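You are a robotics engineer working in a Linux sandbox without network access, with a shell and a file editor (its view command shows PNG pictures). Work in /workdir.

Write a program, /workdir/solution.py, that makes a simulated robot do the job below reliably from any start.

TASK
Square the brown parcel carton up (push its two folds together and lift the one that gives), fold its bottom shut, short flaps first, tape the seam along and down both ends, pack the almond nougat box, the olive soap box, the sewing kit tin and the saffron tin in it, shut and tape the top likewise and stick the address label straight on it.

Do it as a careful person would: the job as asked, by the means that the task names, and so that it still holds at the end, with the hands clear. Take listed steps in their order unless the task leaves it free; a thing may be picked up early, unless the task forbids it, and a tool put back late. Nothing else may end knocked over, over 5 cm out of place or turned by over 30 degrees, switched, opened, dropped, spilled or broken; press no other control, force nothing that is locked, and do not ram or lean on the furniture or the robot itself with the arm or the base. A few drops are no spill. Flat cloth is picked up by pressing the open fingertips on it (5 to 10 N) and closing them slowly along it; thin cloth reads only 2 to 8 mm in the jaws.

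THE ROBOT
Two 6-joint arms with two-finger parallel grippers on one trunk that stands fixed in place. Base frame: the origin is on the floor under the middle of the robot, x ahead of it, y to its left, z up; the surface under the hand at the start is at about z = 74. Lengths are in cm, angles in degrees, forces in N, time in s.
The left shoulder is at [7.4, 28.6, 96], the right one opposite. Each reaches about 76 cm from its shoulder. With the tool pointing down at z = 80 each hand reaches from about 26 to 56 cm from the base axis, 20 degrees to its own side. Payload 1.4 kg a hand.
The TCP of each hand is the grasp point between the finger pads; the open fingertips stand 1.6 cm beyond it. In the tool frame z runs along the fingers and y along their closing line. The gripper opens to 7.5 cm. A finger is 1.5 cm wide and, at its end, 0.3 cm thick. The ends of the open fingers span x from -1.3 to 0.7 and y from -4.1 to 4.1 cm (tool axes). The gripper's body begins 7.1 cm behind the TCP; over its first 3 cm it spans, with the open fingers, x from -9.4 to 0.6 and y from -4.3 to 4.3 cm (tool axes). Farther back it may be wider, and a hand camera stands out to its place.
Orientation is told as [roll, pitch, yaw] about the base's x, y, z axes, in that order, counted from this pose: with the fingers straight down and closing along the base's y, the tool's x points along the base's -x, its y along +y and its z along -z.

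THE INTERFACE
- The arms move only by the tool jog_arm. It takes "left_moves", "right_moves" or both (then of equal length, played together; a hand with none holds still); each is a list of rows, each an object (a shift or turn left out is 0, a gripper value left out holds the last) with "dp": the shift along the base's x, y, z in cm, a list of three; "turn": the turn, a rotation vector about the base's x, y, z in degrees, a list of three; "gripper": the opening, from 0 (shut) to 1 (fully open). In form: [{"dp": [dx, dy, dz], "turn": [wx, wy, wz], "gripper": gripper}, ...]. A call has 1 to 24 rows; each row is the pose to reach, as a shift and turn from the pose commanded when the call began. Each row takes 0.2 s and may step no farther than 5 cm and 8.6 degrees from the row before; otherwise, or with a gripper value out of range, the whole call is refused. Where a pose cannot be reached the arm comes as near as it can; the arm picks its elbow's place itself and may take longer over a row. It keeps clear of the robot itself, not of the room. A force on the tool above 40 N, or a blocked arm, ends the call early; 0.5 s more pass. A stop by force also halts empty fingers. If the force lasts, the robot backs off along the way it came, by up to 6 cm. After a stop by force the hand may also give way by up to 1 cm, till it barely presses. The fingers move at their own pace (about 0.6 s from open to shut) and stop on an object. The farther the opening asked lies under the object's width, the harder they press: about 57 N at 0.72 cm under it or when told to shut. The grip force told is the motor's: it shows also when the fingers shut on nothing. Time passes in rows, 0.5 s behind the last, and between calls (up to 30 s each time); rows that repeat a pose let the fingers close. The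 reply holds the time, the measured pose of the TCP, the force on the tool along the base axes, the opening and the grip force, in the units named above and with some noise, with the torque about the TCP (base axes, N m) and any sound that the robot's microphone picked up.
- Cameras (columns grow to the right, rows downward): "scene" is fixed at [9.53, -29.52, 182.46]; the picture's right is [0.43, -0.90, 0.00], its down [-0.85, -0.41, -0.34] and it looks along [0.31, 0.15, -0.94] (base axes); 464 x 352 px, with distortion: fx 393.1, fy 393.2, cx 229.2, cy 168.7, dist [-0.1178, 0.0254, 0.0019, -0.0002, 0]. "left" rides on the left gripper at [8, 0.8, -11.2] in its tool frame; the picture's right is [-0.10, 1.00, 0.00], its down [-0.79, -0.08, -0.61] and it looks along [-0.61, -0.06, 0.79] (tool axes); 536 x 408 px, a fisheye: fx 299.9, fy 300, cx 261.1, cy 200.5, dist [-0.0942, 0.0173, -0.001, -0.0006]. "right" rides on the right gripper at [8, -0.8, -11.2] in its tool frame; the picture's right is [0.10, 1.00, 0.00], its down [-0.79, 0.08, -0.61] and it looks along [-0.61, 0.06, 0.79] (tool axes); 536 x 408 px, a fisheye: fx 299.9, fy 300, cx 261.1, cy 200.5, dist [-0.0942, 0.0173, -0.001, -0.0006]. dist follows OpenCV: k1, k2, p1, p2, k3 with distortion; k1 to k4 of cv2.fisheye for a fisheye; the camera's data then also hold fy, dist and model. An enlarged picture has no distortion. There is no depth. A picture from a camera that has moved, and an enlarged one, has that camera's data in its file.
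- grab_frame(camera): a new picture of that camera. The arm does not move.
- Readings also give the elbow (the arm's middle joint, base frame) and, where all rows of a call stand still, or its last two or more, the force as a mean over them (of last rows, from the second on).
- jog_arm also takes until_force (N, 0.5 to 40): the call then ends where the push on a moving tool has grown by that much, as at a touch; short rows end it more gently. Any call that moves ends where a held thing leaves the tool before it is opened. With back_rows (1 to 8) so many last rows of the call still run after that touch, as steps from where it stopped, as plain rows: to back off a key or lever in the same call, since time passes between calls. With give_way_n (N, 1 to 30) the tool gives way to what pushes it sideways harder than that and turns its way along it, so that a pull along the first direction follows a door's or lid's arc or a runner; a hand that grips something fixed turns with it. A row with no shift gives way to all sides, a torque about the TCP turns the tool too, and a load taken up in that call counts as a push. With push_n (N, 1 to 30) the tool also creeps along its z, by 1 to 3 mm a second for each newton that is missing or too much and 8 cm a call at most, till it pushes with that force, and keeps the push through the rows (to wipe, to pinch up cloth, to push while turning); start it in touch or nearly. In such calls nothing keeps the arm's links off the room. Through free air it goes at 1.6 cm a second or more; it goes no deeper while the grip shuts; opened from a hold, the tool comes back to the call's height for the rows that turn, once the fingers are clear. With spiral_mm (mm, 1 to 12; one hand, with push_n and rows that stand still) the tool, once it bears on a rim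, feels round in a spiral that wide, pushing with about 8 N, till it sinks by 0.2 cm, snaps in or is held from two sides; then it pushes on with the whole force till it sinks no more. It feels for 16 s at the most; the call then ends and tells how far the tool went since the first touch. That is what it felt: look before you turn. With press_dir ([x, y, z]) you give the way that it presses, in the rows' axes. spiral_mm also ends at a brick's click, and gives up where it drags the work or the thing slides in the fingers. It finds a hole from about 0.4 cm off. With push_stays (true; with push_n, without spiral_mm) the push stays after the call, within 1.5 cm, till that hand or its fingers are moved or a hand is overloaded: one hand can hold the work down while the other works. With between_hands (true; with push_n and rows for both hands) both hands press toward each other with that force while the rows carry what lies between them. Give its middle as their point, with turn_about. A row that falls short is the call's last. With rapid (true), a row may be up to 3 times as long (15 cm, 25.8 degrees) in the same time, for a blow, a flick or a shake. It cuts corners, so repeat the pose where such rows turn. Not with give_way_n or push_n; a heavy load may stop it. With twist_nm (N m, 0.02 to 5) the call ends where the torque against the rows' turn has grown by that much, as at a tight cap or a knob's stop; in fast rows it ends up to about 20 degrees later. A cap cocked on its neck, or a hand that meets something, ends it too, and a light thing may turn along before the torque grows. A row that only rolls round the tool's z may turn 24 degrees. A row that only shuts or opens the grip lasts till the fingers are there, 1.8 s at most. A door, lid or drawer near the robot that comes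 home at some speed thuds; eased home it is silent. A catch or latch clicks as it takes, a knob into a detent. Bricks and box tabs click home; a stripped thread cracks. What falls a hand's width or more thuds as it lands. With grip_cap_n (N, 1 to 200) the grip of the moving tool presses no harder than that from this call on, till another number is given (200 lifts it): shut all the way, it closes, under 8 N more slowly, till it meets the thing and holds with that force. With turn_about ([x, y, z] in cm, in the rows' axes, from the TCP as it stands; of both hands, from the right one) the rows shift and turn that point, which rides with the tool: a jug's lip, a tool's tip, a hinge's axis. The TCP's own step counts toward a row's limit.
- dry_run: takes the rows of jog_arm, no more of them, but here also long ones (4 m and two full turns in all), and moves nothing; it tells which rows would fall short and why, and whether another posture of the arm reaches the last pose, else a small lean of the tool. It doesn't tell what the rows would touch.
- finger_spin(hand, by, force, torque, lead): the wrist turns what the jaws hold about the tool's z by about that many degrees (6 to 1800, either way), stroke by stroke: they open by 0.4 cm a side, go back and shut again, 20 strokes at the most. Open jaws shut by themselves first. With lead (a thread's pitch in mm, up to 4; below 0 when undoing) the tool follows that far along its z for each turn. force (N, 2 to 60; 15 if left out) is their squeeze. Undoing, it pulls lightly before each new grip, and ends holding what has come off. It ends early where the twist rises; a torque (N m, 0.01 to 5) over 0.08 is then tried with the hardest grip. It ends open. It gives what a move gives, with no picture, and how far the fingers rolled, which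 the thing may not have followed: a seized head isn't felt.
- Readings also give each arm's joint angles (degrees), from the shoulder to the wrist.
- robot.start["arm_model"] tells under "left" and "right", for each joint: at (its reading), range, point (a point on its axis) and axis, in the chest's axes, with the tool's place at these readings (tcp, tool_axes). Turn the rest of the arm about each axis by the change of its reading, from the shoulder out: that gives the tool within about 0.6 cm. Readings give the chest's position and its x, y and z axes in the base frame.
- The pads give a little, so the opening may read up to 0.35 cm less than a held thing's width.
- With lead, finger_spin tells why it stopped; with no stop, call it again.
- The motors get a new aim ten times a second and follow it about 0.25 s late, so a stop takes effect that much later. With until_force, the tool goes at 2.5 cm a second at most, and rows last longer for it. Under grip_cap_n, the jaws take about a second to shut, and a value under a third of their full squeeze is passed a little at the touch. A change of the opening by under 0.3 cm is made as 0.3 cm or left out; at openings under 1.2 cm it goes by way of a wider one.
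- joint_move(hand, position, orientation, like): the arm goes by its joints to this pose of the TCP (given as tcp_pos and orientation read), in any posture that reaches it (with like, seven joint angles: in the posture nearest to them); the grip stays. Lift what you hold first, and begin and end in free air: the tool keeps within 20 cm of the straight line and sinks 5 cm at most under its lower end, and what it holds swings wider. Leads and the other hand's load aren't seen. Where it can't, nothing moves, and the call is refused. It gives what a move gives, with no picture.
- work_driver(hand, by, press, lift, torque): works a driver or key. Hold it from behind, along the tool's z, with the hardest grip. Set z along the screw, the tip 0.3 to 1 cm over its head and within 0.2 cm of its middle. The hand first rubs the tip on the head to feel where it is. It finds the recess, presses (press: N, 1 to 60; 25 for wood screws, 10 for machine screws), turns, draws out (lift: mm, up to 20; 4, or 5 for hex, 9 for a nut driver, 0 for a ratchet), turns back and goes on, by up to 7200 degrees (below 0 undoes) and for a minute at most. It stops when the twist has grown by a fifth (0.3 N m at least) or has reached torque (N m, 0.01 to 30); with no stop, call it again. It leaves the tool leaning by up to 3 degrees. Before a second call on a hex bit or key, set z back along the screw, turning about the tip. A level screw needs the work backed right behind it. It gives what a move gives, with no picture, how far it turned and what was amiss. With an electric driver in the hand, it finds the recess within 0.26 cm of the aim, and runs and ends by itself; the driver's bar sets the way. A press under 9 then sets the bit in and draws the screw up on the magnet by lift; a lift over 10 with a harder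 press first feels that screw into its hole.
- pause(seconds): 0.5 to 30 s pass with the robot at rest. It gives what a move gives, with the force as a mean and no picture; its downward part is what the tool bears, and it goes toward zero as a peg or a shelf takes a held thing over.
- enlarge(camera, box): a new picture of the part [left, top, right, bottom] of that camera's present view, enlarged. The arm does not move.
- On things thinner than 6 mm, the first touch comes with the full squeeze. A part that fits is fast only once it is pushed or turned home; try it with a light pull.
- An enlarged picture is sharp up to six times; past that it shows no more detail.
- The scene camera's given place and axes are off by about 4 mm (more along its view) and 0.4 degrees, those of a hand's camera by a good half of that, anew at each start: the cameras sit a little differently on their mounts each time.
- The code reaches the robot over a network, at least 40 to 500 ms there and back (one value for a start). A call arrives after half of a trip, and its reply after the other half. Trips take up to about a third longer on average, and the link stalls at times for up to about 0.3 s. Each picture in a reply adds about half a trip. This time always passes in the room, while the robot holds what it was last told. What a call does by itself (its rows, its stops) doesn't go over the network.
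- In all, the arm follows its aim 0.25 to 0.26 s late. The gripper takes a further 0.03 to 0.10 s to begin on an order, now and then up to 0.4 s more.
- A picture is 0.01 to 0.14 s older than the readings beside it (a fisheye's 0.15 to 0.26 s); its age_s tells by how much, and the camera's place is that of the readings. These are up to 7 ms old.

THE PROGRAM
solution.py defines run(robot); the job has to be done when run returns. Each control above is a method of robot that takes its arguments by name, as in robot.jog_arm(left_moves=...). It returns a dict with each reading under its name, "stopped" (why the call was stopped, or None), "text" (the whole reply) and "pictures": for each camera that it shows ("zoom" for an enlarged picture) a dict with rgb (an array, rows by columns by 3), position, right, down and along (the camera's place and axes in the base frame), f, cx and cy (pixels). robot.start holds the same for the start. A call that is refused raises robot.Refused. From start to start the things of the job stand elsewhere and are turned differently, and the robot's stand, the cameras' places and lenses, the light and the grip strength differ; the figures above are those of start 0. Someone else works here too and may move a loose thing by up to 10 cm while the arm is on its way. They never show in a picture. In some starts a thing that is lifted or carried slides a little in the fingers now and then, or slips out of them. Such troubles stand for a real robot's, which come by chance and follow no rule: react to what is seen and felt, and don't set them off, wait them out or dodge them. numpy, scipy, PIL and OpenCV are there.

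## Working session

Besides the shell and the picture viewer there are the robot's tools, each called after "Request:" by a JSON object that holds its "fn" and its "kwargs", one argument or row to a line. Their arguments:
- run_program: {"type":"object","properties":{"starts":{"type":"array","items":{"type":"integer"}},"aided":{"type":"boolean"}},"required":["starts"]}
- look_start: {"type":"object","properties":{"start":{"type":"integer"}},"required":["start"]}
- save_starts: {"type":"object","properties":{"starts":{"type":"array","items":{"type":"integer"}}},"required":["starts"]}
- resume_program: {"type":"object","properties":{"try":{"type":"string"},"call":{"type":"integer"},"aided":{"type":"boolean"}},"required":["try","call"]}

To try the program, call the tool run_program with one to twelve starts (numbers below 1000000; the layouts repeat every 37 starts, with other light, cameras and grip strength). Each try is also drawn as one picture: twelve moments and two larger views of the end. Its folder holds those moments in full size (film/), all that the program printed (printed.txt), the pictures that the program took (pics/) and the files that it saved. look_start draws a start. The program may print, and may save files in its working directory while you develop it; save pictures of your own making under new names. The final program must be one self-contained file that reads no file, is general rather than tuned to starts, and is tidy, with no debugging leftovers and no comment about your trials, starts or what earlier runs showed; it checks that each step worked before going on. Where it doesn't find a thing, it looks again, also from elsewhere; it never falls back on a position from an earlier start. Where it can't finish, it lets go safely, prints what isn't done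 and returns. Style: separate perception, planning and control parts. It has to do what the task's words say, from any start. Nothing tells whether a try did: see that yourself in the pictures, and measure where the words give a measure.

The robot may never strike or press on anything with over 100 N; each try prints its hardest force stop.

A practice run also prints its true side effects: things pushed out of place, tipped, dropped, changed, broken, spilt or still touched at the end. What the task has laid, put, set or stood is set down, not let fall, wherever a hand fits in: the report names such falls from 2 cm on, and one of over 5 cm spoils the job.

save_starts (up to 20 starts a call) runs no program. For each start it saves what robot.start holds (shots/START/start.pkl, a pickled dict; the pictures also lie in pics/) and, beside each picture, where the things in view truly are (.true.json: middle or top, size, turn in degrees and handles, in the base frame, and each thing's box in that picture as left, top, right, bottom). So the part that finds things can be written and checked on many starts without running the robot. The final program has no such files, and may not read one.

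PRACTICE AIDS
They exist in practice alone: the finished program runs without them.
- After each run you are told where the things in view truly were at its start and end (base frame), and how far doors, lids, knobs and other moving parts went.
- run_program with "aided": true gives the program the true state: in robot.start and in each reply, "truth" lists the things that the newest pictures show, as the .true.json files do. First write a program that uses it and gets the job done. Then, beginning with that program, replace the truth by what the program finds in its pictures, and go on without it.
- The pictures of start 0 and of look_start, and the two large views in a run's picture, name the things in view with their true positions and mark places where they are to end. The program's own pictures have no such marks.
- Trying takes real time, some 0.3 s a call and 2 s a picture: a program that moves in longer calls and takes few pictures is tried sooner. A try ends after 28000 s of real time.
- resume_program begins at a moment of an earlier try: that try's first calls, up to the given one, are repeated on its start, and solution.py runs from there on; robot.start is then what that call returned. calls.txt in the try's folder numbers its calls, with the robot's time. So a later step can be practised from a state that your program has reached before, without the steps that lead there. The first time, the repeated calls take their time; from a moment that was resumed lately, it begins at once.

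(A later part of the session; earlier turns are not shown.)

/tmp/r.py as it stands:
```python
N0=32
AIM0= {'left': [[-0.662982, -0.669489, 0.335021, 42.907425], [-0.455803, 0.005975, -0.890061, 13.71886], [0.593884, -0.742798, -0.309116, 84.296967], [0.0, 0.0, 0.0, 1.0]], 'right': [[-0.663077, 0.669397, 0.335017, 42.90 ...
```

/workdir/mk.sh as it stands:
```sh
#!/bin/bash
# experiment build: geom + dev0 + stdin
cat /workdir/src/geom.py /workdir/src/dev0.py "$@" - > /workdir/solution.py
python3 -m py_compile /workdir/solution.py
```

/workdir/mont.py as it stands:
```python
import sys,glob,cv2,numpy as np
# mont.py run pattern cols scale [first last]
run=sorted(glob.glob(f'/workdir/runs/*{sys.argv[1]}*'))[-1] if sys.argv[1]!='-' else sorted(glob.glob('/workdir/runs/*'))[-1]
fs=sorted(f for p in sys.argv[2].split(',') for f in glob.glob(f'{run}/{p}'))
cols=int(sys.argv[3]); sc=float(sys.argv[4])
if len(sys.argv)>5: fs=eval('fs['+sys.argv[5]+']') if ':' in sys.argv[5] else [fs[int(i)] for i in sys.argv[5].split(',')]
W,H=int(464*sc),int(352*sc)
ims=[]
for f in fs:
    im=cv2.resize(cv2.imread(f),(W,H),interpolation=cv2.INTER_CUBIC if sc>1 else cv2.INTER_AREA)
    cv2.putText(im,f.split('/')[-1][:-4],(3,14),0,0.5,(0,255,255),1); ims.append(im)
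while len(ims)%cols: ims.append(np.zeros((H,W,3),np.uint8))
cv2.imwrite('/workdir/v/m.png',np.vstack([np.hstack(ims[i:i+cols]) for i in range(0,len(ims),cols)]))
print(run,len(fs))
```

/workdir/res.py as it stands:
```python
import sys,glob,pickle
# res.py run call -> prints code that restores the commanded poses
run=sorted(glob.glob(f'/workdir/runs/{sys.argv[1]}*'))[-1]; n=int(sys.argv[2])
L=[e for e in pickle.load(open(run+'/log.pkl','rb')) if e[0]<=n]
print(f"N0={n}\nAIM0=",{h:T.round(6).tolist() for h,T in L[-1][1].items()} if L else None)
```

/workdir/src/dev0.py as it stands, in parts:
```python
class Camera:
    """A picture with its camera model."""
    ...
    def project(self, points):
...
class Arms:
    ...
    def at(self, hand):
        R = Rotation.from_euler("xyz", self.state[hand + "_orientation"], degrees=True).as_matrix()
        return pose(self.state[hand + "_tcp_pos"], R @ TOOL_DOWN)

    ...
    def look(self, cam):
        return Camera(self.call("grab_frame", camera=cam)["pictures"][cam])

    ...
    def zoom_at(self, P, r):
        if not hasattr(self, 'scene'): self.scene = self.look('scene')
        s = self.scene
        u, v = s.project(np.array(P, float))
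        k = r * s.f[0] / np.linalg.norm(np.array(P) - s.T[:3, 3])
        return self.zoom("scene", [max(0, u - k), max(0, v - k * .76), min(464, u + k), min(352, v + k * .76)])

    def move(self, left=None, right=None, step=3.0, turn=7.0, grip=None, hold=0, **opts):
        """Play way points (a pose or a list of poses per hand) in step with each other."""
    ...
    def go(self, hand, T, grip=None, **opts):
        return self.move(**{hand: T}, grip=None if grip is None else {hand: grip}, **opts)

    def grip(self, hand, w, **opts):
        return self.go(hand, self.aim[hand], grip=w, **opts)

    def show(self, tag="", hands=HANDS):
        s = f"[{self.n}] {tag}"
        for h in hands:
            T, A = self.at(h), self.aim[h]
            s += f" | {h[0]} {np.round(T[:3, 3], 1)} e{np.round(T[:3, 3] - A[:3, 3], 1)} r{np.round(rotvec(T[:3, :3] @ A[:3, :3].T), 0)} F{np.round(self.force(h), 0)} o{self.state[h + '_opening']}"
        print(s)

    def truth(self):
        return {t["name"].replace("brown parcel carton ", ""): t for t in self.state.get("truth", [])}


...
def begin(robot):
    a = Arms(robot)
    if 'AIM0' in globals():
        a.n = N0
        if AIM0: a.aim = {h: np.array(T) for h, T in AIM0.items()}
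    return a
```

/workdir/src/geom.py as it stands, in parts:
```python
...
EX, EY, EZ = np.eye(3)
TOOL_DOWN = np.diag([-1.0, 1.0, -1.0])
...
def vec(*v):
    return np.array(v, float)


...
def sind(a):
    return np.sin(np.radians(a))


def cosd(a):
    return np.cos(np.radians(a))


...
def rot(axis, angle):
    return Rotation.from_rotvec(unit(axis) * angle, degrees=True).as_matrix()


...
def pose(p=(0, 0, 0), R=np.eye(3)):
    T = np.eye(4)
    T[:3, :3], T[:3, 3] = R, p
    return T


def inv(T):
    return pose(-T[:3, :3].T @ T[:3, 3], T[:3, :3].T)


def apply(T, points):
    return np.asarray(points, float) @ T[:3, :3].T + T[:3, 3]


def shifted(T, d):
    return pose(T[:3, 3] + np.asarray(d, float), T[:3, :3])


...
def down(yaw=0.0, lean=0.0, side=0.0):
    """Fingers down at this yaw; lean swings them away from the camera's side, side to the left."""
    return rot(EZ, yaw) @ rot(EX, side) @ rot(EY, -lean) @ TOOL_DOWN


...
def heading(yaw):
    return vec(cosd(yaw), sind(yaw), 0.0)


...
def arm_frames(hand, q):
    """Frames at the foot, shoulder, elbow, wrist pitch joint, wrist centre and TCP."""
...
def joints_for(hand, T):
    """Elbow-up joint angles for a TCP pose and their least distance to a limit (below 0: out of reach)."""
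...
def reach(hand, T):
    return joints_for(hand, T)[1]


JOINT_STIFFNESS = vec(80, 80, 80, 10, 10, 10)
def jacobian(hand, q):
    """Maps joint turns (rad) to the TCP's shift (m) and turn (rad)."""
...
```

View /workdir/v/m.png

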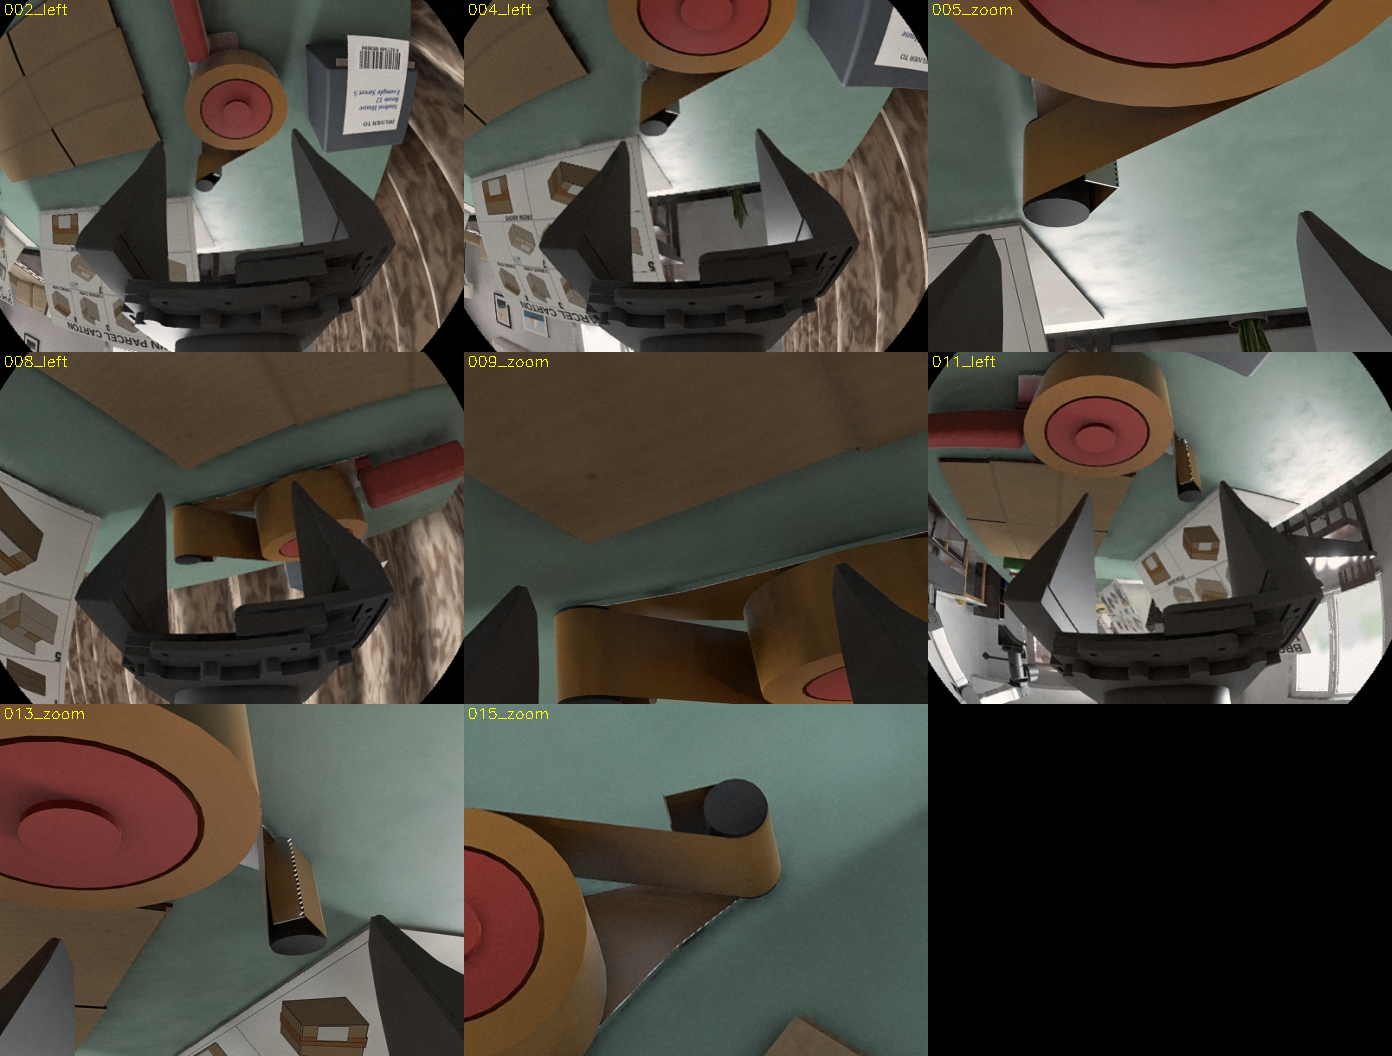

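```bash
cd /workdir; cat > /tmp/lib.py <<'EOF'
exec(open('/workdir/src/geom.py').read()); exec(open('/workdir/src/dev0.py').read())
import json,glob,pickle
def load(p):
    d=json.load(open(p[:-4]+'.json')); d['rgb']=cv2.imread(p)[...,::-1].copy(); return Camera(d)
def ortho(c,z,x0,x1,y0,y1,s=20):
    # picture with x up, y left
    X,Y=np.meshgrid(np.arange(x1,x0,-1/s),np.arange(y1,y0,-1/s),indexing='ij')
    uv=c.project(np.stack([X,Y,X*0+z],-1)).astype(np.float32)
    im=cv2.remap(c.rgb,uv[...,0],uv[...,1],cv2.INTER_CUBIC)[...,::-1].copy()
    for x in range(int(x0)+1,int(x1)+1):
        r=int((x1-x)*s); 
        if x%2==0: cv2.line(im,(0,r),(im.shape[1],r),(0,255,255) if x%10==0 else (120,120,120),1); cv2.putText(im,str(x),(0,r),0,.4,(0,255,255))
    for y in range(int(y0)+1,int(y1)+1):
        r=int((y1-y)*s)
        if y%2==0: cv2.line(im,(r,0),(r,im.shape[0]),(0,255,255) if y%10==0 else (120,120,120),1); cv2.putText(im,str(y),(r,10),0,.4,(0,255,255))
    return im
EOF
python3 - <<'EOF'
exec(open('/tmp/lib.py').read())
c=load('/workdir/runs/004_start7/pics/002_zoom.png'); print(c.T[:3,3],c.rgb.shape)
a=ortho(c,79.8,33,68,18,36,22); b=ortho(c,74.2,33,68,18,36,22);d=ortho(c,78.2,33,68,18,36,22)
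cv2.imwrite('/workdir/v/m.png',np.hstack([a,d,b]))
EOF
```

```text
[ 21.91 -24.66 187.78] (354, 464, 3)
```

View /workdir/v/m.png

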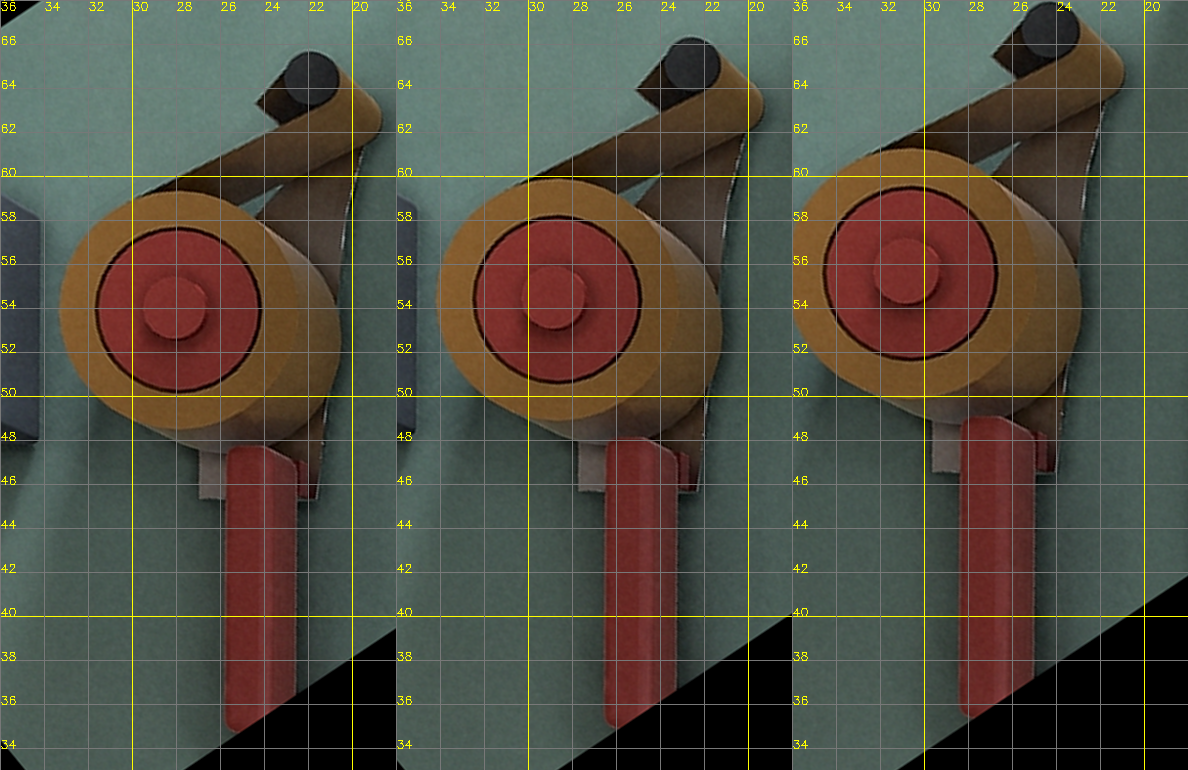

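```bash
cd /workdir
cat > /tmp/r1.py <<'EOF'
exec(open('/tmp/lib.py').read())
def gun(r,t,g):
    X=-cosd(g)*EZ-sind(g)*t; Y=-cosd(g)*t+sind(g)*EZ
    return pose(r,np.column_stack([X,Y,np.cross(X,Y)]))
def path(c,yaw,top):
    t=heading(yaw); c=vec(c[0],c[1],0)
    return [gun(c-13.6*t+(top-5)*EZ,t,-3),gun(c-13.6*t+(top+1)*EZ,t,0),gun(c+(top+1.3)*EZ,t,25),gun(c+13.6*t+(top+1)*EZ,t,45),gun(c+13.6*t+(top-5)*EZ,t,45),gun(c+13.6*t+(top-5)*EZ,t,25)]
for top in (85,93.3):
  for lam,flip in ((0,0),(20,0),(35,0),(50,0),(65,0),(0,1),(-20,1),(-35,1),(-50,1)):
    G=pose((-20,3.4,0),down(180*flip,lam))
    res=[]
    for yaw in range(-180,180,10):
        for x in range(28,56,3):
            for y in range(-18,25,3):
                m=min(reach('left',T@G) for T in path((x,y),yaw,top))
                res.append((m,yaw,x,y))
    res.sort(reverse=True)
    ok=[r for r in res if r[0]>5]
    print(top,lam,flip,len(ok),[(round(r[0]),)+r[1:] for r in res[:5]],sorted(set(r[1] for r in ok)))
EOF
python3 /tmp/r1.py
```

```text
85 0 0 0 [(-44, 120, 28, 24), (-49, 110, 28, 18), (-49, 120, 28, 21), (-49, 130, 28, 24), (-50, 30, 28, 24)] []
85 20 0 0 [(-1, 110, 28, 21), (-4, 110, 31, 6), (-6, 100, 28, 3), (-8, 100, 31, 0), (-8, 120, 40, 9)] []
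85 35 0 0 [(-2, 110, 28, 24), (-6, 110, 28, 21), (-7, 110, 37, 6), (-7, 130, 43, 18), (-8, 100, 28, 9)] []
85 50 0 0 [(-10, 110, 28, 21), (-12, 120, 34, 15), (-13, 110, 28, 18), (-13, 120, 28, 24), (-13, 110, 31, 9)] []
85 65 0 0 [(-16, 120, 28, 24), (-18, 110, 28, 21), (-19, 120, 28, 21), (-20, 130, 37, 18), (-20, 120, 34, 12)] []
85 0 1 868 [(45, 50, 52, -12), (44, 50, 52, -9), (42, 40, 43, -18), (42, 40, 46, -15), (41, 50, 49, -15)] [-10, 0, 10, 20, 30, 40, 50, 60, 70, 80, 90, 100, 110, 120]
85 -20 1 778 [(46, 60, 40, -6), (46, 80, 52, 9), (45, 100, 55, 24), (45, 70, 46, 0), (45, 90, 55, 18)] [10, 20, 30, 40, 50, 60, 70, 80, 90, 100, 110, 120, 130]
85 -35 1 455 [(35, 60, 31, -3), (35, 70, 40, 3), (35, 60, 28, -3), (35, 80, 43, 9), (35, 100, 49, 24)] [30, 40, 50, 60, 70, 80, 90, 100, 110, 120, 130]
85 -50 1 145 [(24, 90, 40, 18), (24, 80, 40, 12), (24, 80, 37, 12), (24, 100, 43, 24), (23, 60, 28, 3)] [40, 50, 60, 70, 80, 90, 100, 110, 120]
93.3 0 0 0 [(-60, 120, 28, 24), (-62, 150, 55, 24), (-62, 150, 55, 21), (-62, 150, 52, 24), (-62, 140, 55, 24)] []
93.3 20 0 0 [(-7, 110, 34, 9), (-9, 120, 37, 15), (-10, 130, 40, 21), (-10, 110, 37, 9), (-10, 100, 31, 3)] []
93.3 35 0 0 [(-16, 120, 34, 18), (-16, 100, 28, 21), (-18, 130, 43, 21), (-19, 110, 37, 9), (-19, 100, 28, 9)] []
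93.3 50 0 0 [(-24, 100, 28, 18), (-25, 130, 37, 21), (-25, 100, 28, 6), (-26, 100, 28, 21), (-26, 110, 31, 24)] []
93.3 65 0 0 [(-30, 100, 28, 18), (-31, 110, 31, 21), (-31, 120, 31, 24), (-33, 90, 28, 15), (-33, 110, 28, 21)] []
93.3 0 1 1048 [(52, 30, 34, -18), (51, 40, 40, -15), (51, 50, 49, -6), (50, 40, 40, -12), (50, 60, 52, 3)] [-10, 0, 10, 20, 30, 40, 50, 60, 70, 80, 90, 100, 110, 120, 130]
93.3 -20 1 552 [(40, 50, 28, -6), (39, 90, 52, 21), (39, 50, 31, -6), (39, 70, 46, 6), (39, 50, 34, -6)] [20, 30, 40, 50, 60, 70, 80, 90, 100, 110, 120]
93.3 -35 1 168 [(28, 90, 46, 24), (28, 50, 34, 0), (28, 70, 37, 9), (28, 50, 31, 0), (28, 80, 46, 18)] [40, 50, 60, 70, 80, 90, 100, 110]
93.3 -50 1 0 [(-3, 70, 31, 9), (-4, 80, 37, 15), (-4, 100, 37, 24), (-4, 70, 34, 9), (-5, 90, 40, 21)] []
```

```bash
cd /workdir
cat > src/e_gun.py <<'EOF'
ROLLER=vec(14.1,-5.1,0); COM=vec(2,0,0)
def gun_at(r,t,g):
    X=-cosd(g)*EZ-sind(g)*t; Y=-cosd(g)*t+sind(g)*EZ
    return pose(r,np.column_stack([X,Y,np.cross(X,Y)]))@pose(-ROLLER)
def loaded(h,T,loads):
    q=joints_for(h,T)[0]; w=np.zeros(6)
    for F,p in loads: w+=np.r_[F,np.cross((p-T[:3,3])/100,F)]
    return arm_frames(h,q+np.degrees(jacobian(h,q).T@w/JOINT_STIFFNESS))[-1]@inv(arm_frames(h,q)[-1])@T
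def gtruth(a,tag=''):
    t=a.truth().get('red tape gun'); print(tag,{k:v for k,v in t.items() if k not in('name','box')} if t else None)
EOF
./mk.sh src/e_gun.py <<'EOF'
def run(robot):
    a=begin(robot)
    G0=pose((49.4,26.5,76.9)); g=pose((-6.3,-1.7,-.3),down())
    a.move(left=[shifted(G0@g,(0,0,14)),shifted(G0@g,(0,0,6))],grip={'left':6},hold=1)
    a.go('left',G0@g,hold=2,step=1.5); a.show('at handle',['left'])
    a.grip('left',0); a.show('shut',['left']); print(a.state['left_gripper_force'])
    a.go('left',shifted(G0@g,(0,0,8)),hold=3,step=1.5); a.show('lifted',['left']); print(a.state['left_mean force'],a.state['left_wrist_torque'])
    a.zoom_at((49,26,82),22); gtruth(a); a.look('left')
    G1=pose((41,5,78.3),rot(EZ,40))
    a.move(left=[shifted(G1@g,(0,0,7)),G1@g],hold=2,step=2); a.show('down',['left'])
    a.grip('left',6); a.go('left',shifted(G1@g,(0,0,9)))
    f=pose((-4.5,-1.7,-.3),down(180))
    a.move(left=[shifted(pose((G1@g)[:3,3],down(-50)),(0,0,9)),shifted(G1@f,(0,0,9))],hold=1)
    a.zoom_at((41,5,78),22); gtruth(a); a.look('left')
EOF
```

```text
(no output)
```

Request:
{"fn": "run_program", "kwargs": {
  "starts": [7],
  "aided": true
}}

```text
start 7: the program ran to its end; ended at 22 s after 14 calls; force stops 0; side effects: none; picture: runs/033_start7/film.png
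truly, at the start (base frame, cm): brown parcel carton middle [46.0, 4.5, 74.2], turned -90.0 degrees; almond nougat box middle [60.4, -43.7, 75.3], turned -1.0 degrees; brown parcel carton inside top [41.5, 4.5, 82.8], turned -90.0 degrees; olive soap box middle [39.0, -31.2, 75.7], turned -88.0 degrees; sewing kit tin middle [51.2, -30.5, 75.2], turned -71.0 degrees; saffron tin middle [36.4, -46.7, 75.2], turned -98.0 degrees; address label middle [50.5, 42.5, 81.5], turned -90.0 degrees; drawer front panel middle [38.3, -70.0, 77.6], turned -90.0 degrees; softener insert middle [42.5, -53.6, 75.9], turned -87.0 degrees; label feeder middle [53.1, 42.5, 77.7], turned -90.0 degrees; liquid detergent gate middle [55.0, -54.0, 76.8], turned -85.0 degrees; red tape gun middle [49.4, 26.5, 76.9], turned 0.0 degrees; soap drawer body middle [54.6, -70.0, 76.4], turned -90.0 degrees; bleach insert middle [41.5, -85.9, 75.9], turned -94.0 degrees; brown parcel carton left bottom flap middle [37.0, 8.0, 74.9], turned to 0.0 degrees (shut 90.0, open 0.0); brown parcel carton left wall middle [46.0, 8.0, 74.9], turned to 2.0 degrees (shut 90.0, open 0.0)
truly, at the end (base frame, cm): brown parcel carton middle [46.0, 4.5, 74.2], turned -90.0 degrees; almond nougat box middle [60.4, -43.7, 75.3], turned -1.0 degrees; brown parcel carton inside top [41.5, 4.5, 82.8], turned -90.0 degrees; olive soap box middle [39.0, -31.2, 75.7], turned -88.0 degrees; sewing kit tin middle [51.2, -30.5, 75.2], turned -71.0 degrees; saffron tin middle [36.4, -46.7, 75.2], turned -98.0 degrees; address label middle [50.5, 42.5, 81.5], turned -90.0 degrees; red tape gun middle [40.8, 5.6, 78.0], turned 35.0 degrees; brown parcel carton front bottom flap middle [36.6, 4.5, 74.2], turned to 0.0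 degrees (shut 90.0, open 0.0); brown parcel carton left bottom flap middle [37.0, 8.0, 74.8], turned to 0.3 degrees (shut 90.0, open 0.0); brown parcel carton left wall middle [46.0, 8.0, 74.9], turned to 2.0 degrees (shut 90.0, open 0.0); brown parcel carton back bottom flap middle [36.6, -12.5, 75.2], turned to 0.0 degrees (shut 90.0, open 0.0); brown parcel carton back wall middle [46.0, -12.5, 75.2], turned to 178.0 degrees (shut 90.0, open 0.0); brown parcel carton front top flap middle [55.4, 4.5, 74.2], turned to -0.0 degrees (shut 90.0, open 0.0); brown parcel carton left top flap middle [55.0, 8.0, 74.9], turned to 0.0 degrees (shut 90.0, open 0.0); brown parcel carton right bottom flap middle [37.0, -16.0, 74.5], turned to -0.0 degrees (shut 90.0, open 0.0)
truly, parts that move: brown parcel carton left bottom flap turns from 90 (shut) to 0 (open) degrees: 0 at the start, 0 to 0.3 on the way, 0.3 at the end; brown parcel carton left wall turns from 90 (shut) to 0 (open) degrees: 2 at the start, 2 to 2 on the way, 2 at the end; brown parcel carton left top flap turns from 90 (shut) to 0 (open) degrees: 0 at the start, 0 to 0 on the way, 0 at the end; brown parcel carton front bottom flap turns from 90 (shut) to 0 (open) degrees: 0 at the start, 0 to 0 on the way, 0 at the end; brown parcel carton front top flap turns from 90 (shut) to 0 (open) degrees: 0 at the start, 0 to 0 on the way, -0 at the end; brown parcel carton back bottom flap turns from 90 (shut) to 0 (open) degrees: 0 at the start, 0 to 0 on the way, 0 at the end; brown parcel carton back wall turns from 90 (shut) to 0 (open) degrees: 178 at the start, 178 to 178 on the way, 178 at the end; brown parcel carton right bottom flap turns from 90 (shut) to 0 (open) degrees: -0 at the start, -0 to -0 on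 the way, -0 at the end
[2] at handle | l [43.2 24.8 77.1] e[ 0.1 -0.   0.5] r[ 0. -0.  0.] F[-0. -0.  2.] o6.0
[3] shut | l [43.1 24.9 77.1] e[0.  0.1 0.5] r[ 1. -0.  0.] F[2. 0. 3.] o2.19
53.1
[4] lifted | l [42.1 24.9 83.2] e[-1.   0.1 -1.5] r[0. 3. 0.] F[ 0.  0. -6.] o2.19
[-0.07, -0.04, -5.9] [0.01, 0.3, 0.03]
 {'centre': [48.4, 26.3, 82.5], 'size': [30.7, 12.5, 5.8], 'yaw': -5.0, 'tilt': 3, 'foot_top_z': [78.7, 86.3], 'handles': [[39.0, 25.4, 83.0]]}
[8] down | l [36.8 -0.3 78.5] e[-0.5  0.1  0.5] r[-0.  1. -0.] F[-0.  1.  3.] o2.19
 {'centre': [40.8, 5.6, 78.0], 'size': [30.7, 12.5, 5.8], 'yaw': 35.0, 'tilt': 2, 'foot_top_z': [74.6, 81.4], 'handles': [[34.1, -1.1, 78.3]]}
```

```bash
cd /workdir; python3 mont.py - 'pics/0[01][1-9]*.png,pics/010*.png' 2 1.2
```

```text
/workdir/runs/033_start7 5
```

View /workdir/v/m.png

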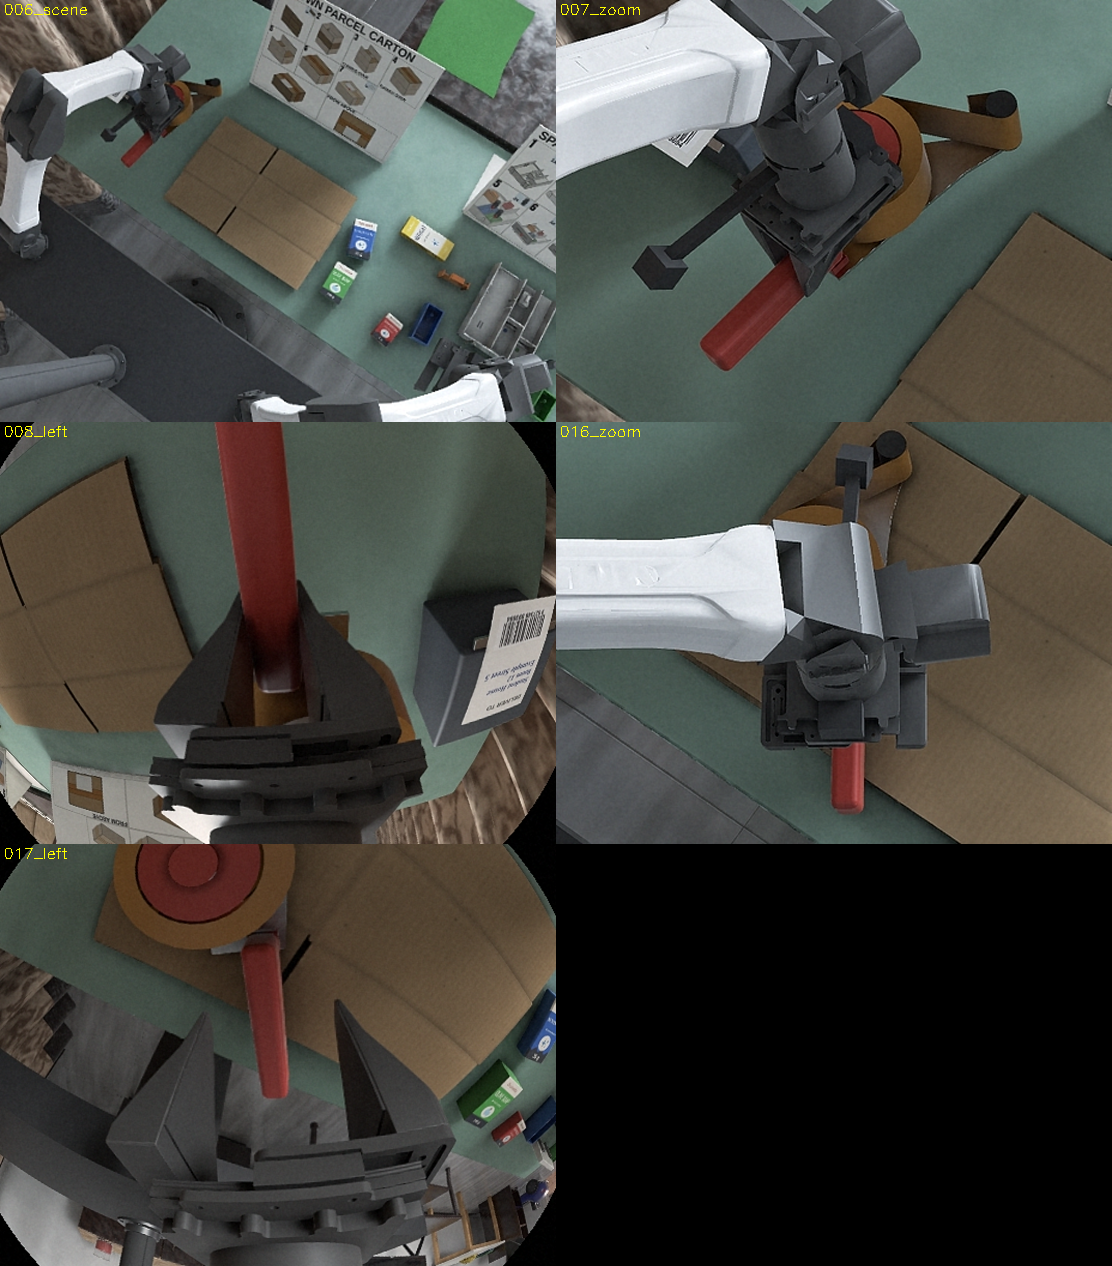

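```bash
cd /workdir; cat runs/033_start7/calls.txt | cut -c1-120; python3 res.py 033 14 > /tmp/r.py
cat >> src/e_gun.py <<'EOF'
GF=pose((-4.5,-1.7,0),down(180))
def gcmd(G,F=(0,0,0),g=GF):
    return loaded('left',G@g,[(vec(0,0,4),apply(G,COM)),(np.array(F,float),apply(G,ROLLER))])
def grep(a,tag,g=GF):
    G=a.at('left')@inv(g); 
    print(f'[{a.n}]',tag,'roller',np.round(apply(G,ROLLER),1),'X',np.round(G[:3,0],2),'F',a.state['left_ft_force'],'M',a.state['left_wrist_torque'],a.state['left_opening'],a.state.get('sound',''))
EOF
./mk.sh /tmp/r.py src/e_gun.py <<'EOF'
def run(robot):
    a=begin(robot)
    G1=pose((40.8,5.6,77.6),rot(EZ,38))
    a.go('left',G1@GF,step=1.5,hold=2); a.grip('left',0); a.show('shut',['left'])
    a.go('left',gcmd(shifted(G1,(0,0,12))),step=2)
    t=heading(70); r=vec(46,-16,76.3)
    a.move(left=[gcmd(gun_at(r+vec(4,20,14),heading(100),60)),gcmd(gun_at(r+vec(0,0,8),t,10))],hold=3); grep(a,'up')
    a.move(right=pose((42,-36,84),rot(EZ,70)@rot(EY,-40)@TOOL_DOWN),hold=2)
    a.zoom_at(r+8*EZ,18); gtruth(a); a.look('right')
    for F in (0,5,10):
        a.go('left',gcmd(gun_at(r,t,10),(0,0,-F)),step=1.5,hold=2); grep(a,f'press {F}')
    for s in (3,6,9,12,15):
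        a.go('left',gcmd(gun_at(r+s*t,t,10),(0,0,-10)),step=1,hold=2); grep(a,f'roll {s}')
    a.zoom_at(r+8*t,14); gtruth(a); a.look('right')
EOF
```

```text
1 3.0 s jog_arm
2 4.7 s jog_arm
3 5.9 s jog_arm
4 8.3 s jog_arm
5 8.3 s grab_frame
6 8.4 s enlarge
7 8.5 s grab_frame
8 12.9 s jog_arm
9 14.1 s jog_arm
10 15.3 s jog_arm
11 20.7 s jog_arm
12 21.8 s jog_arm
13 21.9 s enlarge
14 22.0 s grab_frame
```

Request:
{"fn": "resume_program", "kwargs": {
  "try": "033_start7",
  "call": 14,
  "aided": true
}}

```text
start 7: the program ran to its end; ended at 45 s after 19 calls; force stops 0; side effects: parcel gun is still touched; picture: runs/034_start7/film.png
truly, at the start (base frame, cm): brown parcel carton middle [46.0, 4.5, 74.2], turned -90.0 degrees; almond nougat box middle [60.4, -43.7, 75.3], turned -1.0 degrees; brown parcel carton inside top [41.5, 4.5, 82.8], turned -90.0 degrees; olive soap box middle [39.0, -31.2, 75.7], turned -88.0 degrees; sewing kit tin middle [51.2, -30.5, 75.2], turned -71.0 degrees; saffron tin middle [36.4, -46.7, 75.2], turned -98.0 degrees; address label middle [50.5, 42.5, 81.5], turned -90.0 degrees; drawer front panel middle [38.3, -70.0, 77.6], turned -90.0 degrees; softener insert middle [42.5, -53.6, 75.9], turned -87.0 degrees; label feeder middle [53.1, 42.5, 77.7], turned -90.0 degrees; liquid detergent gate middle [55.0, -54.0, 76.8], turned -85.0 degrees; red tape gun middle [49.4, 26.5, 76.9], turned 0.0 degrees; soap drawer body middle [54.6, -70.0, 76.4], turned -90.0 degrees; bleach insert middle [41.5, -85.9, 75.9], turned -94.0 degrees; brown parcel carton left bottom flap middle [37.0, 8.0, 74.9], turned to 0.0 degrees (shut 90.0, open 0.0); brown parcel carton left wall middle [46.0, 8.0, 74.9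], turned to 2.0 degrees (shut 90.0, open 0.0)
truly, at the end (base frame, cm): brown parcel carton middle [46.0, 4.5, 74.2], turned -90.0 degrees; almond nougat box middle [60.4, -43.7, 75.3], turned -1.0 degrees; brown parcel carton inside top [41.5, 4.5, 82.8], turned -90.0 degrees; olive soap box middle [39.0, -31.2, 75.7], turned -88.0 degrees; sewing kit tin middle [51.2, -30.5, 75.2], turned -71.0 degrees; saffron tin middle [36.4, -46.7, 75.2], turned -98.0 degrees; address label middle [50.5, 42.5, 81.5], turned -90.0 degrees; red tape gun middle [45.4, 13.1, 79.6], turned -2.0 degrees; brown parcel carton left wall middle [46.0, 8.0, 74.9], turned to 2.0 degrees (shut 90.0, open 0.0); brown parcel carton left bottom flap middle [37.0, 8.0, 74.8], turned to 0.3 degrees (shut 90.0, open 0.0); brown parcel carton front bottom flap middle [36.6, 4.5, 74.2], turned to 0.0 degrees (shut 90.0, open 0.0); brown parcel carton left top flap middle [55.0, 8.0, 74.8], turned to 0.3 degrees (shut 90.0, open 0.0); brown parcel carton front top flap middle [55.4, 4.5, 74.2], turned to 0.0 degrees (shut 90.0, open 0.0); softener insert middle [42.5, -53.6, 75.9], turned -87.0 degrees; brown parcel carton right wall middle [46.0, -16.0, 74.5], turned to 2.0 degrees (shut 90.0, open 0.0); brown parcel carton right bottom flap middle [37.0, -16.0, 74.5], turned to -0.0 degrees (shut 90.0, open 0.0)
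truly, parts that move: brown parcel carton left bottom flap turns from 90 (shut) to 0 (open) degrees: 0 at the start, 0 to 0.3 on the way, 0.3 at the end; brown parcel carton left wall turns from 90 (shut) to 0 (open) degrees: 2 at the start, 2 to 2 on the way, 2 at the end; brown parcel carton left top flap turns from 90 (shut) to 0 (open) degrees: 0 at the start, 0 to 0.3 on the way, 0.3 at the end; brown parcel carton front bottom flap turns from 90 (shut) to 0 (open) degrees: 0 at the start, 0 to 0 on the way, 0 at the end; brown parcel carton front top flap turns from 90 (shut) to 0 (open) degrees: 0 at the start, 0 to 0 on the way, 0 at the end; brown parcel carton back bottom flap turns from 90 (shut) to 0 (open) degrees: 0 at the start, 0 to 0 on the way, 0 at the end; brown parcel carton back wall turns from 90 (shut) to 0 (open) degrees: 178 at the start, 178 to 178 on the way, 178 at the end; brown parcel carton right bottom flap turns from 90 (shut) to 0 (open) degrees: -0 at the start, -0 to -0 on the way, -0 at the end
[16] shut | l [38.4  1.4 77.9] e[ 0.1 -0.1  0.3] r[-0. -0. -0.] F[-1.  1.  1.] o2.19
  !! out of reach left -52.5 [ 46.  13. 112.  37. 165. 171.]
[19] up roller [59.1  5.4 98.2] X [0.94 0.1  0.31] F [-3.3, 2.4, -4.8] M [-0.16, 0.04, 0.33] 2.19 
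 {'centre': [44.6, 7.8, 95.7], 'size': [30.7, 12.5, 5.8], 'yaw': 2.0, 'tilt': 33, 'foot_top_z': [86.5, 104.9], 'handles': [[35.8, 6.0, 92.6]]}
[24] press 0 roller [59.2  5.1 90.4] X [0.94 0.1  0.32] F [0.2, -2.0, -3.2] M [-0.18, 0.09, 0.34] 2.19 
[25] press 5 roller [59.1  5.2 83. ] X [0.97 0.05 0.25] F [-2.2, 1.6, -3.4] M [-0.18, 0.07, 0.29] 2.19 
[26] press 10 roller [59.2  4.7 79.1] X [ 0.98 -0.04  0.2 ] F [-3.3, 1.8, 4.0] M [-0.12, -0.15, 0.1] 2.19 
[27] roll 3 roller [59.7  6.9 79.3] X [ 0.98 -0.03  0.21] F [0.4, -4.3, 1.6] M [-0.01, -0.03, 0.28] 2.19 
[28] roll 6 roller [59.9  8.  79.3] X [ 0.98 -0.02  0.21] F [-0.6, -2.4, 2.0] M [-0.03, 0.02, 0.3] 2.19 
[29] roll 9 roller [59.9  9.2 79.3] X [ 0.98 -0.    0.21] F [0.6, -3.7, 1.0] M [-0.03, -0.02, 0.25] 2.19 
[30] roll 12 roller [60.  10.1 79.3] X [0.98 0.   0.22] F [2.8, -6.8, -0.5] M [-0.06, 0.17, 0.38] 2.19 
[31] roll 15 roller [60.  10.5 79.2] X [0.98 0.01 0.22] F [0.9, -4.9, 0.2] M [-0.11, 0.05, 0.32] 2.19 
 {'centre': [45.4, 13.1, 79.6], 'size': [30.7, 12.5, 5.8], 'yaw': -2.0, 'tilt': 51, 'foot_top_z': [71.2, 88.0], 'handles': [[36.3, 12.3, 77.2]]}
```

```bash
cd /workdir; python3 mont.py - 'pics/*.png' 2 1.3 -4:
```

```text
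/workdir/runs/034_start7 4
```

View /workdir/v/m.png

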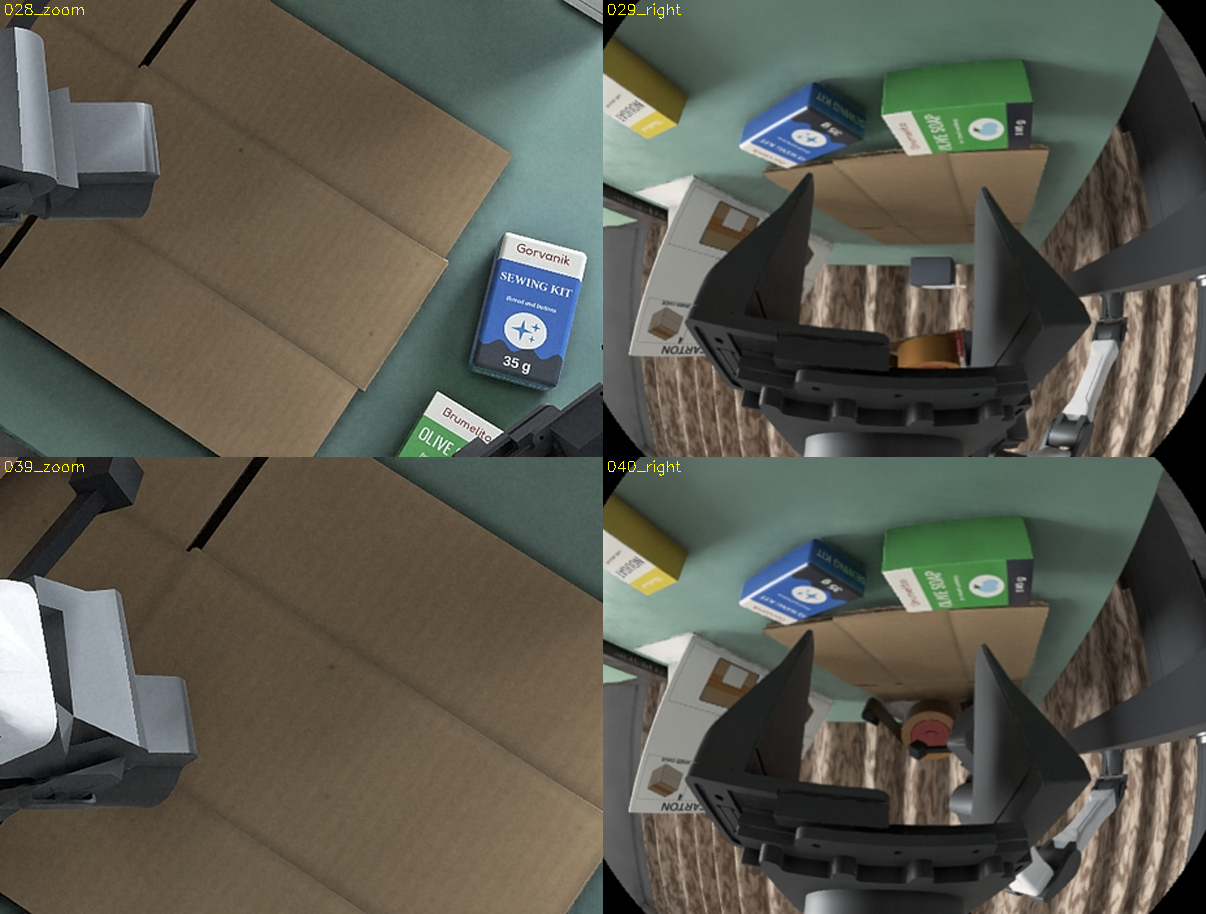

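```bash
cd /workdir; cat >> src/geom.py <<'EOF'


def joint_path(hand, A, B, count=12):
    """Poses from A to B along which every joint turns steadily."""
    qa, qb = joints_for(hand, A)[0], joints_for(hand, B)[0]
    return [arm_frames(hand, qa + (qb - qa) * k / count)[-1] for k in range(1, count)] + [B]
EOF
./mk.sh /tmp/r.py src/e_gun.py <<'EOF'
def run(robot):
    a=begin(robot)
    G1=pose((40.8,5.6,77.6),rot(EZ,38))
    a.go('left',G1@GF,step=1.5,hold=2); a.grip('left',0); a.show('shut',['left'])
    a.go('left',gcmd(shifted(G1,(0,0,14))),step=2)
    t=heading(70); r=vec(46,-16,76.3)
    a.move(left=joint_path('left',a.aim['left'],gcmd(gun_at(r+vec(0,0,10),t,10))),hold=3,turn=8); grep(a,'up')
    a.move(right=pose((52,-30,86),rot(EZ,90)@rot(EY,-55)@TOOL_DOWN),hold=2)
    a.zoom_at(r+8*EZ,18); gtruth(a); a.look('right')
    for F in (0,5,10):
        a.go('left',gcmd(gun_at(r,t,10),(0,0,-F)),step=1.5,hold=2); grep(a,f'press {F}')
    for s in (3,6,9,12,15):
        a.go('left',gcmd(gun_at(r+s*t,t,10),(0,0,-10)),step=1,hold=2); grep(a,f'roll {s}')
    a.zoom_at(r+8*t,14); gtruth(a); a.look('right')
EOF
```

```text
(no output)
```

Request:
{"fn": "resume_program", "kwargs": {
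  "try": "033_start7",
  "call": 14,
  "aided": true
}}

```text
start 7: the program ran to its end; ended at 53 s after 19 calls; force stops 0; side effects: parcel gun is still touched; picture: runs/035_start7/film.png
truly, at the start (base frame, cm): brown parcel carton middle [46.0, 4.5, 74.2], turned -90.0 degrees; almond nougat box middle [60.4, -43.7, 75.3], turned -1.0 degrees; brown parcel carton inside top [41.5, 4.5, 82.8], turned -90.0 degrees; olive soap box middle [39.0, -31.2, 75.7], turned -88.0 degrees; sewing kit tin middle [51.2, -30.5, 75.2], turned -71.0 degrees; saffron tin middle [36.4, -46.7, 75.2], turned -98.0 degrees; address label middle [50.5, 42.5, 81.5], turned -90.0 degrees; drawer front panel middle [38.3, -70.0, 77.6], turned -90.0 degrees; softener insert middle [42.5, -53.6, 75.9], turned -87.0 degrees; label feeder middle [53.1, 42.5, 77.7], turned -90.0 degrees; liquid detergent gate middle [55.0, -54.0, 76.8], turned -85.0 degrees; red tape gun middle [49.4, 26.5, 76.9], turned 0.0 degrees; soap drawer body middle [54.6, -70.0, 76.4], turned -90.0 degrees; bleach insert middle [41.5, -85.9, 75.9], turned -94.0 degrees; brown parcel carton left bottom flap middle [37.0, 8.0, 74.9], turned to 0.0 degrees (shut 90.0, open 0.0); brown parcel carton left wall middle [46.0, 8.0, 74.9], turned to 2.0 degrees (shut 90.0, open 0.0)
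truly, at the end (base frame, cm): brown parcel carton middle [46.0, 4.5, 74.2], turned -90.0 degrees; almond nougat box middle [60.4, -43.7, 75.3], turned -1.0 degrees; brown parcel carton inside top [41.5, 4.5, 82.8], turned -90.0 degrees; olive soap box middle [39.0, -31.2, 75.7], turned -88.0 degrees; sewing kit tin middle [51.2, -30.5, 75.2], turned -71.0 degrees; saffron tin middle [36.4, -46.7, 75.2], turned -98.0 degrees; address label middle [50.5, 42.5, 81.5], turned -90.0 degrees; red tape gun middle [50.5, -3.9, 91.0], turned -130.0 degrees; brown parcel carton right top flap middle [55.0, -16.0, 74.5], turned to -0.1 degrees (shut 90.0, open 0.0); brown parcel carton right wall middle [46.0, -16.0, 74.5], turned to 2.0 degrees (shut 90.0, open 0.0); brown parcel carton back top flap middle [55.4, -12.5, 75.1], turned to 0.4 degrees (shut 90.0, open 0.0); brown parcel carton back wall middle [46.0, -12.5, 75.2], turned to 178.0 degrees (shut 90.0, open 0.0); brown parcel carton front top flap middle [55.4, 4.5, 74.2], turned to 0.0 degrees (shut 90.0, open 0.0); brown parcel carton left top flap middle [55.0, 8.0, 74.8], turned to 0.3 degrees (shut 90.0, open 0.0); brown parcel carton left wall middle [46.0, 8.0, 74.9], turned to 2.0 degrees (shut 90.0, open 0.0); brown parcel carton right bottom flap middle [37.0, -16.0, 74.5], turned to 0.0 degrees (shut 90.0, open 0.0)
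truly, parts that move: brown parcel carton left bottom flap turns from 90 (shut) to 0 (open) degrees: 0 at the start, 0 to 0.3 on the way, 0.3 at the end; brown parcel carton left wall turns from 90 (shut) to 0 (open) degrees: 2 at the start, 2 to 2 on the way, 2 at the end; brown parcel carton front bottom flap turns from 90 (shut) to 0 (open) degrees: 0 at the start, 0 to 0 on the way, 0 at the end; brown parcel carton back bottom flap turns from 90 (shut) to 0 (open) degrees: 0 at the start, 0 to 0 on the way, 0 at the end; brown parcel carton back wall turns from 90 (shut) to 0 (open) degrees: 178 at the start, 178 to 178 on the way, 178 at the end; brown parcel carton front top flap turns from 90 (shut) to 0 (open) degrees: -0 at the start, -0 to -0 on the way, 0 at the end; brown parcel carton left top flap turns from 90 (shut) to 0 (open) degrees: 0 at the start, 0 to 0.3 on the way, 0.3 at the end; brown parcel carton right bottom flap turns from 90 (shut) to 0 (open) degrees: -0 at the start, -0 to -0 on the way, 0 at the end
[16] shut | l [38.4  1.4 77.8] e[ 0.1 -0.1  0.2] r[-0. -0. -0.] F[-5.  4.  2.] o2.19
[19] up roller [ 46.1 -16.1  86.2] X [-0.06 -0.16 -0.98] F [1.8, -1.2, -3.5] M [0.03, -0.02, -0.04] 2.19 
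 {'centre': [45.6, -17.4, 99.4], 'size': [30.7, 12.5, 5.8], 'yaw': -159.0, 'tilt': 87, 'foot_top_z': [83.7, 115.2], 'handles': [[46.9, -15.6, 108.7]]}
[24] press 0 roller [ 46.4 -16.7  77.5] X [-0.05 -0.19 -0.98] F [0.5, -0.9, -2.0] M [0.08, -0.03, 0.02] 2.19 
[25] press 5 roller [ 46.3 -16.6  77.1] X [-0.05 -0.18 -0.98] F [-0.4, 0.0, 3.2] M [0.17, 0.02, -0.01] 2.19 
[26] press 10 roller [ 46.2 -16.6  76.8] X [-0.05 -0.18 -0.98] F [0.3, -1.1, 7.3] M [0.19, -0.14, 0.04] 2.19 
[27] roll 3 roller [ 46.9 -14.6  76.9] X [-0.05 -0.19 -0.98] F [1.0, -3.2, 6.9] M [0.19, 0.12, 0.07] 2.19 
[28] roll 6 roller [ 47.9 -11.8  77. ] X [-0.05 -0.19 -0.98] F [-0.4, -2.6, 5.3] M [0.09, -0.09, 0.04] 2.19 
[29] roll 9 roller [49.1 -8.7 77.1] X [-0.05 -0.18 -0.98] F [-0.3, -2.1, 5.5] M [0.11, -0.15, 0.06] 2.19 
[30] roll 12 roller [50.3 -5.5 77. ] X [-0.05 -0.18 -0.98] F [0.2, -3.2, 5.1] M [0.18, -0.07, 0.07] 2.19 
[31] roll 15 roller [51.4 -2.7 77. ] X [-0.05 -0.18 -0.98] F [0.7, -1.6, 5.8] M [0.15, -0.08, 0.03] 2.19 
 {'centre': [50.5, -3.9, 91.0], 'size': [30.7, 12.5, 5.8], 'yaw': -130.0, 'tilt': 89, 'foot_top_z': [75.2, 106.8], 'handles': [[51.5, -1.8, 100.2]]}
```

```bash
cd /workdir; python3 mont.py - 'pics/*.png' 2 1.3 -4:
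```

```text
/workdir/runs/035_start7 4
```

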